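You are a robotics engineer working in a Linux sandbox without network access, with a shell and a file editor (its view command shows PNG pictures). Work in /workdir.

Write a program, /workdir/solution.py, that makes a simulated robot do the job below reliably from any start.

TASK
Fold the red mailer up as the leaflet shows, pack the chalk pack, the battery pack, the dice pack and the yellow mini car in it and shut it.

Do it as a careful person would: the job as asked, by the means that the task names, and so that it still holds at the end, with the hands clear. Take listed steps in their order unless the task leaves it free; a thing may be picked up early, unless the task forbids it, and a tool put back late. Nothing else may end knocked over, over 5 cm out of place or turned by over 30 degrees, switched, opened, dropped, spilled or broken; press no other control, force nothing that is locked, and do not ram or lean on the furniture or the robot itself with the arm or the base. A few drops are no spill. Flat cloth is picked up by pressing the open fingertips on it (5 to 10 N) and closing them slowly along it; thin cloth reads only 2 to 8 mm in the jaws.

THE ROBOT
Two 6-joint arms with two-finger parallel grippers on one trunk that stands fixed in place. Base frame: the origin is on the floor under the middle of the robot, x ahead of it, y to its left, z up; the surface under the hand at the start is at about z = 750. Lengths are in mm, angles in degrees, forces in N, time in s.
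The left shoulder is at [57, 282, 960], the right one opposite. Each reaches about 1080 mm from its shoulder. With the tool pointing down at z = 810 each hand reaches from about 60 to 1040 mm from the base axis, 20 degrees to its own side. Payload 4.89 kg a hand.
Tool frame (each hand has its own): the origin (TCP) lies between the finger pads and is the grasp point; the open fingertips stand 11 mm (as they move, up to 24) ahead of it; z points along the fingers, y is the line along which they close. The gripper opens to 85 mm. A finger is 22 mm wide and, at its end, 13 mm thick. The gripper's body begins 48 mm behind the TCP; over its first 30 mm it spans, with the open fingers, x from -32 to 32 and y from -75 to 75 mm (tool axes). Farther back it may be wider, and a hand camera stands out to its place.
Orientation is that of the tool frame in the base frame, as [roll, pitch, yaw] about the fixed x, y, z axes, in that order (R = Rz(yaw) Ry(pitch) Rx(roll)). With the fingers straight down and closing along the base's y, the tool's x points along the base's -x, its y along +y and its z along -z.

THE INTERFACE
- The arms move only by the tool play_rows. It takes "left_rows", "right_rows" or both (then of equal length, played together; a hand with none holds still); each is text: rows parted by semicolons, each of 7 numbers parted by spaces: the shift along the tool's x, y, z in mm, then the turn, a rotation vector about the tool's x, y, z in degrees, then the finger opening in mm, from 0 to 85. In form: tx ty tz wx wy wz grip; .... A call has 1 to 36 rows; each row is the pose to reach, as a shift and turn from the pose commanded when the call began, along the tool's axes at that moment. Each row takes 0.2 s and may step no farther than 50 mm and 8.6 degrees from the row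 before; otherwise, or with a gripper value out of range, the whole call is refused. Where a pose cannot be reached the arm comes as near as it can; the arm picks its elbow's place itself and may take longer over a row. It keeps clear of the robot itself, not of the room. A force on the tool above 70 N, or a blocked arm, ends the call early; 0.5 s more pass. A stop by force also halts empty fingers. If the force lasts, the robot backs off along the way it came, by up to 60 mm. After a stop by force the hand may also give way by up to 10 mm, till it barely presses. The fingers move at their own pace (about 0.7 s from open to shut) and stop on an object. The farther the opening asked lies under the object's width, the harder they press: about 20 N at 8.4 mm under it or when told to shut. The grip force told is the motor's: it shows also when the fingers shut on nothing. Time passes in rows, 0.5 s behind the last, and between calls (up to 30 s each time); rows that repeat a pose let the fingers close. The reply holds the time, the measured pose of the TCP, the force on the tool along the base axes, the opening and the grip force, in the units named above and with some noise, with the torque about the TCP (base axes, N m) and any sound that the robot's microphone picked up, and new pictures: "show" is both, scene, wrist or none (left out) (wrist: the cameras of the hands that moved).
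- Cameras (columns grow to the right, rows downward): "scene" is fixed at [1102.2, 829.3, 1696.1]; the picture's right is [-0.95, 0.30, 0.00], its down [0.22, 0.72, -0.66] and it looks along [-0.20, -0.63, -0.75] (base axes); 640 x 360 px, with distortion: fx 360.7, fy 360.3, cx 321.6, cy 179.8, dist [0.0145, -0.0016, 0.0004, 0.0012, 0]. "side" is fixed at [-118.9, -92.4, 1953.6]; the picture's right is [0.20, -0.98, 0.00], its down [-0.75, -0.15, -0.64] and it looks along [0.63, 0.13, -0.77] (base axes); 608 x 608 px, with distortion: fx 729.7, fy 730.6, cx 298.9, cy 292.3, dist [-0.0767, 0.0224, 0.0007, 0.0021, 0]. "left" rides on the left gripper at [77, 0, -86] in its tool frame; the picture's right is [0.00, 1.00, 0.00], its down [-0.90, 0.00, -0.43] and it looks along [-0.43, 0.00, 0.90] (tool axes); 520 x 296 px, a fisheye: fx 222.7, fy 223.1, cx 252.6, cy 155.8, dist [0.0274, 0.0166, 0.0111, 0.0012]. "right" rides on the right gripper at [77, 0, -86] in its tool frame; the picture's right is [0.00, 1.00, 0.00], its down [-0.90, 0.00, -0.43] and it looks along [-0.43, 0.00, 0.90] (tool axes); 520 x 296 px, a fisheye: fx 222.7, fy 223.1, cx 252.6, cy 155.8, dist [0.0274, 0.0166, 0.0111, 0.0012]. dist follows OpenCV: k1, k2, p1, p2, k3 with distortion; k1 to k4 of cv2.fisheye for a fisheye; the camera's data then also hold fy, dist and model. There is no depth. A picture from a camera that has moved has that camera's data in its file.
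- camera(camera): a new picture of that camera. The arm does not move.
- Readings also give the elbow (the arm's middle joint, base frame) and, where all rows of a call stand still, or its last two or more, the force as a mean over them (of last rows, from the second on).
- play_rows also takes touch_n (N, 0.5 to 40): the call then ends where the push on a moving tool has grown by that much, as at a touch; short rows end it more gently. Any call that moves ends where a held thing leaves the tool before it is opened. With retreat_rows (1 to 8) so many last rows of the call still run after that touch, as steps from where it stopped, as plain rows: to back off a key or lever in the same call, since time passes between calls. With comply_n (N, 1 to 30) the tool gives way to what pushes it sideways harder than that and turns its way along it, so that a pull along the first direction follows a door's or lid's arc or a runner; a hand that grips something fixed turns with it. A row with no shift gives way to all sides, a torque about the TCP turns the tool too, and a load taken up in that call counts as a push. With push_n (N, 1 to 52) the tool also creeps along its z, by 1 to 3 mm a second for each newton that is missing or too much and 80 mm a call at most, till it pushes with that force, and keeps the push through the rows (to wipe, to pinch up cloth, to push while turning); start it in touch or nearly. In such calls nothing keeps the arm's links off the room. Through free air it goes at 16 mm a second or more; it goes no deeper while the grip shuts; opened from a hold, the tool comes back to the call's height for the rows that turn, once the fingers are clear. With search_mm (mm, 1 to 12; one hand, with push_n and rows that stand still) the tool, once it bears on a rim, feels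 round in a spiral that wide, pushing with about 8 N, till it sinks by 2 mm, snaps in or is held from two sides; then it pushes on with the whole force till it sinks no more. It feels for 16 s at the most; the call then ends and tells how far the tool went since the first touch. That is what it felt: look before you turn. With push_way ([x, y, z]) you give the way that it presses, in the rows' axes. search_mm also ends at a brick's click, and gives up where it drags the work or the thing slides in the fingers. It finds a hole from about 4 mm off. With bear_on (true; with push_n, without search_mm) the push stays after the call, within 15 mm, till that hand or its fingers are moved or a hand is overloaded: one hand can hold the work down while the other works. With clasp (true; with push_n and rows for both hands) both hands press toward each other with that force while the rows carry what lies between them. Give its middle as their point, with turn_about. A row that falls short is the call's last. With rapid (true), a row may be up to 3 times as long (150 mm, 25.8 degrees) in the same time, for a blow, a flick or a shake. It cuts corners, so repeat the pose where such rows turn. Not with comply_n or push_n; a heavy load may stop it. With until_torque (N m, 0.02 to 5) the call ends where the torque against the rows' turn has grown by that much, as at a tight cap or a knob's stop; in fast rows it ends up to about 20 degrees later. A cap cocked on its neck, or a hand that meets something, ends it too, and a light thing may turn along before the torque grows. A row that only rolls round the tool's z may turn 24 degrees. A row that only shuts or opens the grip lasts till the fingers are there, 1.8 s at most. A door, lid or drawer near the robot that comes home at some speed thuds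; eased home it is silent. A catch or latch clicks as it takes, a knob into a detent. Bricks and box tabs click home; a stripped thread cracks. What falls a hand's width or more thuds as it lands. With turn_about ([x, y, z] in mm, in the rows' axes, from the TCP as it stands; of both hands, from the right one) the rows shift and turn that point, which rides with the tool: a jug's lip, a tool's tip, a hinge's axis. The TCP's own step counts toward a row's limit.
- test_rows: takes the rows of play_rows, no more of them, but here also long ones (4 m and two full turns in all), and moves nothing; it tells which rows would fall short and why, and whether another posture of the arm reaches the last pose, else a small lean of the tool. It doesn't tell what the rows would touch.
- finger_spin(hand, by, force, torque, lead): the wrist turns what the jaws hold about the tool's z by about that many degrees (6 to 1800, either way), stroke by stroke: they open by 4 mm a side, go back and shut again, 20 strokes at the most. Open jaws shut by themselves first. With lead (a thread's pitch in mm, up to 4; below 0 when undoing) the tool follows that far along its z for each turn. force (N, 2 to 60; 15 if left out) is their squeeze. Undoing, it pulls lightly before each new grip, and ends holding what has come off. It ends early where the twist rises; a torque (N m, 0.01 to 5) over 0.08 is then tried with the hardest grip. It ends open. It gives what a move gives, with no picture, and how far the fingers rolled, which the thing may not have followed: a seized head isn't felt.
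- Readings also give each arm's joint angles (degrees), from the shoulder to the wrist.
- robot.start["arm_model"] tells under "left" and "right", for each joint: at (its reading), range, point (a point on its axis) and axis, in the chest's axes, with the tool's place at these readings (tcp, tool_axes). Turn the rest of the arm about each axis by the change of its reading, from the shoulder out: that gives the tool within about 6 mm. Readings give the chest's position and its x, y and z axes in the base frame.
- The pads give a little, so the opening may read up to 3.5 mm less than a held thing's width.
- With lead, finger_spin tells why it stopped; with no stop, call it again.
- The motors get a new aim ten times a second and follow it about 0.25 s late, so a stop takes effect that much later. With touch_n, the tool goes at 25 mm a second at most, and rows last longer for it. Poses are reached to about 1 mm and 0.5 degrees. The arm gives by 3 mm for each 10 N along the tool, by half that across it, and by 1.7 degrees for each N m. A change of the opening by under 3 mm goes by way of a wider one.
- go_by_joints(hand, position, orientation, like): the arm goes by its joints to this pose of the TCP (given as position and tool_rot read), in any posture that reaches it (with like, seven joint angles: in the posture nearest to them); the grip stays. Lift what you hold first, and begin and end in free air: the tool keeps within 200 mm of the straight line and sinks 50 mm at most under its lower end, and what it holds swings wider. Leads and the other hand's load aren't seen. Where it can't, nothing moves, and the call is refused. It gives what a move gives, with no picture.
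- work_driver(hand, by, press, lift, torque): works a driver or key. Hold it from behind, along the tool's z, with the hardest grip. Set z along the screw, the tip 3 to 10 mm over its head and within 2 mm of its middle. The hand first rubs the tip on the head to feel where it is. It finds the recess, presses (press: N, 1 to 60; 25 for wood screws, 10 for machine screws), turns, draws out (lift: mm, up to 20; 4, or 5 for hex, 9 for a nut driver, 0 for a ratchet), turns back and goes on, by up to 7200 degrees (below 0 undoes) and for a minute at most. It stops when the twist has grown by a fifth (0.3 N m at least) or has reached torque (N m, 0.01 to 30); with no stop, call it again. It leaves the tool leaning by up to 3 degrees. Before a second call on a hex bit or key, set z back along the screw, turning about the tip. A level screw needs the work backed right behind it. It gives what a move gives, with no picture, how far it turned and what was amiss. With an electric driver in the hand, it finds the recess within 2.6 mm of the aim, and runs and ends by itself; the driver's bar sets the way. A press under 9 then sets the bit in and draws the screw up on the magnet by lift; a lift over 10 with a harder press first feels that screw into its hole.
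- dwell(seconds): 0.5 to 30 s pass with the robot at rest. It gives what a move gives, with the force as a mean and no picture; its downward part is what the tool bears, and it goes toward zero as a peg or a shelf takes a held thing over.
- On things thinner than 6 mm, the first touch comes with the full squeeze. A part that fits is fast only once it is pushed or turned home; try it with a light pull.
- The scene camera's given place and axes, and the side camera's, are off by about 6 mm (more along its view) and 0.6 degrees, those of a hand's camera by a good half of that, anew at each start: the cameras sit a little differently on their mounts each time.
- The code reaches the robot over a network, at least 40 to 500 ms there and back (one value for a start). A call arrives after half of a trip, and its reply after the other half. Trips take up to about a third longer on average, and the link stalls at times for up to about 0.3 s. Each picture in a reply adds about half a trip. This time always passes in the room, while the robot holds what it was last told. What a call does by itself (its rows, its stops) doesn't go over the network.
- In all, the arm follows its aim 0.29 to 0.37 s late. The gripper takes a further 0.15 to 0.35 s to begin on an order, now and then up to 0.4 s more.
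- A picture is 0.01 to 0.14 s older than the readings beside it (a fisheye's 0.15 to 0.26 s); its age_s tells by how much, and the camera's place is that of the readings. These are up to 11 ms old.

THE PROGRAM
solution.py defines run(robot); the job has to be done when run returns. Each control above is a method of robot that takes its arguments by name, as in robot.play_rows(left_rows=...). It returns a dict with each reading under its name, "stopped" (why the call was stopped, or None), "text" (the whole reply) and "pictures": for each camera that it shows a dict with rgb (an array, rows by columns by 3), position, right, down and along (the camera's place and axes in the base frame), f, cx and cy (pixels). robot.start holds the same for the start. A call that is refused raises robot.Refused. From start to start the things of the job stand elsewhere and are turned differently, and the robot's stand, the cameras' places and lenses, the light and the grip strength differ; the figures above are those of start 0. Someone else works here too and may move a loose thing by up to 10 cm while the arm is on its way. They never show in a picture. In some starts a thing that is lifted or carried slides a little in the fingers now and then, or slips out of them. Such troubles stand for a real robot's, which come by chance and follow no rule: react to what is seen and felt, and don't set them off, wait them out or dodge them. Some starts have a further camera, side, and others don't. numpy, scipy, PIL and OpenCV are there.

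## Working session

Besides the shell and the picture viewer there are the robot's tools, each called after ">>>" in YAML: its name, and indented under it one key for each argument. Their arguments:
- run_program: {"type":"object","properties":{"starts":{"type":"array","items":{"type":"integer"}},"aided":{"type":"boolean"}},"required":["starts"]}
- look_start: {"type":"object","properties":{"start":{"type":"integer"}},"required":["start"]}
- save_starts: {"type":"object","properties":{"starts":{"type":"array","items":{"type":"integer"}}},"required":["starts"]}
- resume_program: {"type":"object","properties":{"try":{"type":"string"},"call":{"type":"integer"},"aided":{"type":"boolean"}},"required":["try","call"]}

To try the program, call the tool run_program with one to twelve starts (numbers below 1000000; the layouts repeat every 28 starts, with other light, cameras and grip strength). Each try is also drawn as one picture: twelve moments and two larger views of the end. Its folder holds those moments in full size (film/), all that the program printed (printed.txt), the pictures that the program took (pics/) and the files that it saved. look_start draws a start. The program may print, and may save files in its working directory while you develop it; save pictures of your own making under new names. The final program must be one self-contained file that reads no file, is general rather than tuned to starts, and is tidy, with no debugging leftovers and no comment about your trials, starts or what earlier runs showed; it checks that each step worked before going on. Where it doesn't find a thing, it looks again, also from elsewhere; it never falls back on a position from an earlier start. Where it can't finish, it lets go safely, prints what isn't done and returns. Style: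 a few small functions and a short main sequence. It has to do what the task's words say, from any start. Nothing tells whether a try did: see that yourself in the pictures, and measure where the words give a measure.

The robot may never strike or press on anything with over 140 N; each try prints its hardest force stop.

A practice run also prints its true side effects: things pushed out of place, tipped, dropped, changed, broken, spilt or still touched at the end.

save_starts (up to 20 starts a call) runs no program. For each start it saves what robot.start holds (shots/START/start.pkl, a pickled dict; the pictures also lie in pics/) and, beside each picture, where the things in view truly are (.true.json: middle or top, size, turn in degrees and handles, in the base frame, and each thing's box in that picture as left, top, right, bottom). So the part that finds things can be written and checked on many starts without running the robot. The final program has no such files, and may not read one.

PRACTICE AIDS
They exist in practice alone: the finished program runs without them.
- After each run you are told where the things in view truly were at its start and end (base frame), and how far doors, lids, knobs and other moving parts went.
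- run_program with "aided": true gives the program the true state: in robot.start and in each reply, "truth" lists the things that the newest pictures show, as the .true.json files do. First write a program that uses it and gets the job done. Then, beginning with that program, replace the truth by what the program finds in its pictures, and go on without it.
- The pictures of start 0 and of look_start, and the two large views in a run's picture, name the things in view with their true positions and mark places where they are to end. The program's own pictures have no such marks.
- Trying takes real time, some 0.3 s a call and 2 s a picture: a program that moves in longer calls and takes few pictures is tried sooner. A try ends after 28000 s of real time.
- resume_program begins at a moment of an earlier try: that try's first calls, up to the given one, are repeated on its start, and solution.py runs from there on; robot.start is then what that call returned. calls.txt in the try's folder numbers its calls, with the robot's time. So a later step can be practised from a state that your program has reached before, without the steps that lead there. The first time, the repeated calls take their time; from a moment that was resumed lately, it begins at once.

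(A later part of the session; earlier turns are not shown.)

>>> run_program:
  starts: [19]
  aided: true

```text
start 19: the program ran to its end; ended at 45 s after 27 calls; force stops 0; side effects: mailer is still touched; picture: runs/013_start19/film.png
truly, at the start (base frame, mm): red mailer middle [685.0, 70.0, 751.0], turned -166.0 degrees; chalk pack middle [514.0, -242.0, 767.0], turned 52.0 degrees; red mailer inside top [686.0, 66.0, 753.0], turned -166.0 degrees; battery pack middle [456.0, -202.0, 767.0], turned 58.0 degrees; dice pack middle [399.0, -161.0, 768.0], turned 64.0 degrees; yellow mini car middle [571.0, -282.0, 769.0], turned 49.0 degrees; goods board middle [485.0, -222.0, 754.0], turned 55.0 degrees; red mailer right front ear middle [544.0, 123.0, 751.0], turned to -0.0 degrees (shut 90.0, open 0.0); red mailer right outer wall middle [556.0, 39.0, 751.0], turned to -0.0 degrees (shut 90.0, open 0.0); red mailer right wall top middle [524.0, 31.0, 751.0], turned to 0.0 degrees (shut 90.0, open 0.0); red mailer right inner wall middle [493.0, 24.0, 751.0], turned to 0.0 degrees (shut 90.0, open 0.0); red mailer right lid wing middle [615.0, -123.0, 751.0], turned to 0.0 degrees (shut 90.0, open 0.0); red mailer front wall middle [665.0, 154.0, 751.0], turned to 0.0 degrees (shut 90.0, open 0.0); red mailer right back ear middle [584.0, -41.0, 751.0], turned to 0.0 degrees (shut 90.0, open 0.0); red mailer back wall middle [706.0, -13.0, 751.0], turned to -0.0 degrees (shut 90.0, open 0.0); red mailer tuck flap middle [745.0, -174.0, 751.0], turned to -0.0 degrees (shut 90.0, open 0.0)
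truly, at the end (base frame, mm): red mailer middle [686.0, 70.0, 751.0], turned -166.0 degrees; chalk pack middle [514.0, -242.0, 767.0], turned 52.0 degrees; red mailer inside top [687.0, 66.0, 753.0], turned -166.0 degrees; battery pack middle [456.0, -202.0, 767.0], turned 58.0 degrees; dice pack middle [399.0, -161.0, 768.0], turned 64.0 degrees; yellow mini car middle [571.0, -282.0, 769.0], turned 49.0 degrees; red mailer front wall middle [666.0, 154.0, 753.0], turned to 2.1 degrees (shut 90.0, open 0.0); red mailer back wall middle [707.0, -13.0, 751.0], turned to 0.0 degrees (shut 90.0, open 0.0); red mailer right front ear middle [545.0, 123.0, 753.0], turned to 0.0 degrees (shut 90.0, open 0.0); red mailer left front ear middle [788.0, 182.0, 753.0], turned to 0.0 degrees (shut 90.0, open 0.0); red mailer left outer wall middle [816.0, 102.0, 752.0], turned to 0.0 degrees (shut 90.0, open 0.0); red mailer right outer wall middle [557.0, 39.0, 752.0], turned to 0.0 degrees (shut 90.0, open 0.0); red mailer left back ear middle [828.0, 18.0, 752.0], turned to 0.0 degrees (shut 90.0, open 0.0); red mailer right back ear middle [585.0, -42.0, 752.0], turned to 0.0 degrees (shut 90.0, open 0.0); red mailer lid middle [727.0, -95.0, 752.0], turned to -0.0 degrees (shut 90.0, open 0.0); red mailer left wall top middle [848.0, 110.0, 752.0], turned to -0.0 degrees (shut 90.0, open 0.0)
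truly, parts that move: red mailer right front ear turns from 90 (shut) to 0 (open) degrees: -0 at the start, -0 to -0 on the way, 0 at the end; red mailer right outer wall turns from 90 (shut) to 0 (open) degrees: -0 at the start, -0 to -0 on the way, 0 at the end; red mailer right wall top turns from 90 (shut) to 0 (open) degrees: 0 at the start, 0 to 0 on the way, 0 at the end; red mailer right inner wall turns from 90 (shut) to 0 (open) degrees: 0 at the start, 0 to 0 on the way, 0 at the end; red mailer right lid wing turns from 90 (shut) to 0 (open) degrees: 0 at the start, 0 to 0 on the way, 0 at the end; red mailer front wall turns from 90 (shut) to 0 (open) degrees: 0 at the start, 0 to 16.3 on the way, 2.1 at the end; red mailer right back ear turns from 90 (shut) to 0 (open) degrees: 0 at the start, 0 to 0 on the way, 0 at the end; red mailer back wall turns from 90 (shut) to 0 (open) degrees: -0 at the start, -0 to -0 on the way, 0 at the end
hold r tip [-2.6 13.4  6.5] F [12.  -0.4 40.6] g 85.8 t 8.8
a 6
table l tip [   1.1 -122.6    0. ] F [-1.2 -0.1  4.4] g 85.0 t 13.5
[-25.7   0.2  -3. ]
slid l tip [   1.  -117.1    0. ] F [-0.2 -1.6  3.4] g 85.0 t 14.8
edge l tip [   0.9 -115.1    0.1] F [-1.  -7.3  3.3] g 85.7 t 16.7
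18 l tip [   0.7 -110.8   17.3] F [-0.1  0.8 -0.6] g 85.5 t 18.6
up {} [[686.0, 70.0, 751.0], -166.0, 0]
b 6
table l tip [   0.9 -117.8   -0.2] F [-0.6  0.7  3.7] g 85.5 t 25.6
[-26.4   1.4   0. ]
slid l tip [   0.9 -115.1   -0. ] F [ -0.5 -10.3   3.2] g 85.8 t 26.9
edge l tip [   0.9 -115.1   -0. ] F [-0.9 -7.6  3.8] g 85.8 t 28.8
18 l tip [   1.  -112.7   17. ] F [ -1.2 -10.2  -1.3] g 85.8 t 30.7
up {'front wall': 16.3} [[686.0, 70.0, 751.0], -166.0, 0]
c 7
table l tip [  -0.8 -120.2   -0. ] F [1.7 0.4 4.7] g 85.3 t 37.8
[-25.   -5.1   7. ]
slid l tip [  -1.2 -115.7   -0.1] F [-0.1 -1.7  4.2] g 85.3 t 39.2
edge l tip [  -0.9 -114.9   -0. ] F [-1.7 -8.   4.6] g 85.6 t 41.1
36 l tip [  -0.8 -100.6   33.7] F [-0.3  0.4  0.7] g 85.1 t 44.2
up {'front wall': 2.1} [[686.0, 70.0, 751.0], -166.0, 0]
rest {'front wall': 2.1} [[686.0, 70.0, 751.0], -166.0, 0]
```

```bash
cd /workdir; ls; ls dev runs; cat dev/lib.py; cat dev/e5.py; cat dev/vis.py
```

```text
__pycache__
dev
geo.py
pics
runs
shots
solution.py
start0
summ.py
dev:
e1.py
e2.py
e3.py
e4.py
e5.py
lib.py
maps.py
mk.sh
vis.py

runs:
003_start1
004_start1
005_start17
006_start17
007_start17
008_start17
009_start17
010_start1
011_start19
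012_start19
013_start19
import numpy as np, cv2, pickle, time
from scipy.spatial.transform import Rotation as Rot
np.set_printoptions(precision=1,suppress=True,linewidth=200)
A=np.array
def unit(v): v=A(v,float); return v/np.linalg.norm(v)
def rot(axis,deg): return Rot.from_rotvec(unit(axis)*np.radians(deg)).as_matrix()
X,Y,Z=np.eye(3)
def axes(z,x):
    z=unit(z); x=unit(A(x,float)-np.dot(x,z)*z); return np.c_[x,np.cross(z,x),z]
class Pose:
    def __init__(s,p,R,g=None): s.p=A(p,float); s.R=A(R,float); s.g=g
class Bot:
    def __init__(s,robot):
        s.r=robot; s.last=robot.start; s.cmd={}; s.truth={}; s.n=0
        s.absorb(robot.start)
        for h in('left','right'):
            s.sync(h); s.cmd[h].g=float(np.clip(s.last[h+'_opening'],0,85))
    def absorb(s,rep):
        s.last={**s.last,**rep}
        for t in rep.get('truth') or []: s.truth[t['name']]=t
        return rep
    def meas(s,h): return Pose(s.last[h+'_position'],Rot.from_euler('xyz',s.last[h+'_tool_rot'],degrees=True).as_matrix())
    def sync(s,h):
        g=s.cmd[h].g if h in s.cmd else None
        m=s.meas(h); f=m.R.T@s.force(h)
        if np.linalg.norm(f)>2.5: m.p=m.p-m.R@(f*[.17,.17,.3])
        s.cmd[h]=m; s.cmd[h].g=g
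    def force(s,h): return A(s.last[h+'_wrist_force'])
    def play(s,paths,mm=45,deg=8,hold=0,**kw):
        """paths: hand -> list of Pose (same length); interpolated."""
        hs=list(paths); cur={h:s.cmd[h] for h in hs}; rows=[]
        for i in range(len(paths[hs[0]])):
            n=1; seg={}
            for h in hs:
                a,b=cur[h],paths[h][i]
                b=Pose(b.p,b.R,a.g if b.g is None else b.g)
                w=Rot.from_matrix(a.R.T@b.R).as_rotvec()
                n=max(n,int(np.ceil(np.linalg.norm(b.p-a.p)/mm)),int(np.ceil(np.degrees(np.linalg.norm(w))/deg)))
                seg[h]=(a,b,w); cur[h]=b
            for k in range(1,n+1):
                t=k/n
                rows.append({h:Pose(a.p+t*(b.p-a.p),a.R@Rot.from_rotvec(t*w).as_matrix(),a.g+t*(b.g-a.g)) for h,(a,b,w) in seg.items()})
        rows+=[rows[-1]]*hold
        show=kw.pop('show',None)
        while rows:
            n=1
            while n<min(36,len(rows)) and all(Rot.from_matrix(s.cmd[h].R.T@rows[n][h].R).magnitude()<2.6 for h in hs): n+=1
            chunk,rows=rows[:n],rows[n:]; a=dict(kw)
            if 'way' in a: a['push_way']=[float(v) for v in s.cmd[hs[0]].R.T@unit(a.pop('way'))]
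            for h in hs:
                c=s.cmd[h]
                a[h+'_rows']='; '.join(' '.join('%.2f'%v for v in[*(c.R.T@(r[h].p-c.p)),*Rot.from_matrix(c.R.T@r[h].R).as_rotvec(degrees=True),np.clip(r[h].g,0,85)]) for r in chunk)
            if show and not rows: a['show']=show
            rep=s.absorb(s.r.play_rows(**a)); s.n+=1
            for h in hs: s.cmd[h]=chunk[-1][h]
            if rep['stopped'] or 'push_n' in kw:
                for h in hs: s.sync(h)
            if rep['stopped']:
                if 'touch_n' not in kw: print('STOPPED',rep['stopped'])
                break
        for l in rep['text'].split('\n'):
            if not l.startswith(('time_s','left_','right_','chest')) and 'joints allow' not in l and 'changed by as much' not in l: print('   |',l[:300])
        return rep
    def go(s,h,*poses,**kw): return s.play({h:list(poses)},**kw)
    def grip(s,h,g,**kw):
        c=s.cmd[h]; return s.go(h,Pose(c.p,c.R,g),**kw)
    def fine(s,h,P,n=2,**kw):
        s.go(h,P,**kw)
        for i in range(n):
            if np.linalg.norm(s.meas(h).p-P.p)<0.4: break
            s.sync(h); s.go(h,P,hold=1)
    def cam(s,name):
        rep=s.absorb(s.r.camera(camera=name)); return rep['pictures'][name]
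    def angles(s,tag=''):
        print(tag,{k[11:]:t['now'] for k,t in s.truth.items() if 'now' in t and abs(t['now'])>0.5}, [s.truth['red mailer'][k] for k in('centre','yaw','tilt')])
class Frame:
    def __init__(s,c,yaw): s.c=A(c,float); s.yaw=yaw; s.R=rot(Z,yaw)
    def P(s,p,R,g=None): return Pose(s.c+s.R@A(p,float),s.R@R,g)
    def tip(s,p,R,g=None,off=(0,0,24)): return s.P(A(p,float)-R@A(off,float),R,g)
    def loc(s,p): return s.R.T@(A(p,float)-s.c)
def truth_frame(b):
    t=b.truth['red mailer']; return Frame([*t['centre'][:2],750],t['yaw'])
def save(name,o): pickle.dump(o,open(name+'.pkl','wb'))

def st(b,F,tag,h='left',off=(0,0,24)):
    m=b.meas(h); print(tag,h[0],'tip',F.loc(m.p+m.R@off),'F',F.R.T@b.force(h),'g',b.last[h+'_opening'],'t',b.last['time_s'])
def ang(b,tag,*cams):
    for c in cams or ['scene']: b.cam(c)
    b.angles(tag)
def run(robot):
    b=Bot(robot); F=Frame([685,70,750],-166)
    W=axes(-Z,-X)
    H=rot(X,-25)@axes(-Z,Y)
    b.play({'right':[F.tip([0,15,150],H,85,(0,0,11)),F.tip([0,15,10],H,85,(0,0,11))],'left':[F.tip([0,-100,150],W,85),F.tip([0,-90,40],W,85)]})
    b.go('right',b.cmd['right'],hold=7,push_n=40,bear_on=True,way=-Z); st(b,F,'hold','right',(0,0,11))
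    for name,t,top,co,N in(('a',2.5,18,0,6),('b',2.5,18,1,6),('c',2.5,36,0,7)):
        R=rot(X,t)@W; g=85
        print(name,N)
        o=A([0,42.5,11.]); o[1]*=-np.sign((R@Y)[1])
        b.go('left',F.tip([0,-124,20],R,g,o),F.tip([0,-121,4],R,g,o))
        b.go('left',b.cmd['left'],hold=9,push_n=5); st(b,F,'table',off=o); print(F.R.T@b.last['left_wrist_torque']*100)
        c=b.cmd['left']
        b.go('left',Pose(c.p+F.R@[0,6,0],c.R),mm=2,push_n=4); st(b,F,'slid',off=o)
        b.go('left',b.cmd['left'],hold=5,push_n=N+2,way=F.R@Y); st(b,F,'edge',off=o)
        c=b.cmd['left']; p0=F.loc(c.p+c.R@o); p0[2]=0.5
        arc=lambda a: F.tip(p0+[0,58.5*(1-np.cos(np.radians(a))),58.5*np.sin(np.radians(a))],rot(X,-a*co*0.6)@R,g,o)
        b.go('left',*[arc(a) for a in np.arange(3,top+1,3)]); st(b,F,top,off=o)
        ang(b,'up')
        if top<30: b.go('left',*[arc(a) for a in np.arange(top,-1,-3)]); b.go('left',F.tip([0,-124,2],R,g,o))
        else: b.go('left',F.tip([0,-130,30],R,g,o)); ang(b,'rest')
import numpy as np, cv2
def project(c,P):
    P=np.asarray(P,float); d=P-np.asarray(c['position']); x=d@c['right']; y=d@c['down']; z=d@c['along']; k=c['dist']
    if c['model']=='fisheye':
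        r=np.hypot(x,y)+1e-9; t=np.arctan2(r,z); s=t*(1+k[0]*t**2+k[1]*t**4+k[2]*t**6+k[3]*t**8)/r; u,v=x*s,y*s
    else:
        x=x/z;y=y/z; r2=x*x+y*y; s=1+k[0]*r2+k[1]*r2**2+k[4]*r2**3
        u=x*s+2*k[2]*x*y+k[3]*(r2+2*x*x); v=y*s+k[2]*(r2+2*y*y)+2*k[3]*x*y
    return np.stack([c['f']*u+c['cx'],c['fy']*v+c['cy']],-1)
def ortho(c,ctr,yaw,x0,x1,y0,y1,z,s=3):
    a=np.radians(yaw); xs,ys=np.meshgrid(np.arange(x0,x1,1/s),np.arange(y1,y0,-1/s))
    P=np.stack([ctr[0]+xs*np.cos(a)-ys*np.sin(a),ctr[1]+xs*np.sin(a)+ys*np.cos(a),xs*0+z],-1)
    uv=project(c,P).astype(np.float32)
    return cv2.remap(c['rgb'],uv[...,0],uv[...,1],cv2.INTER_CUBIC)
```

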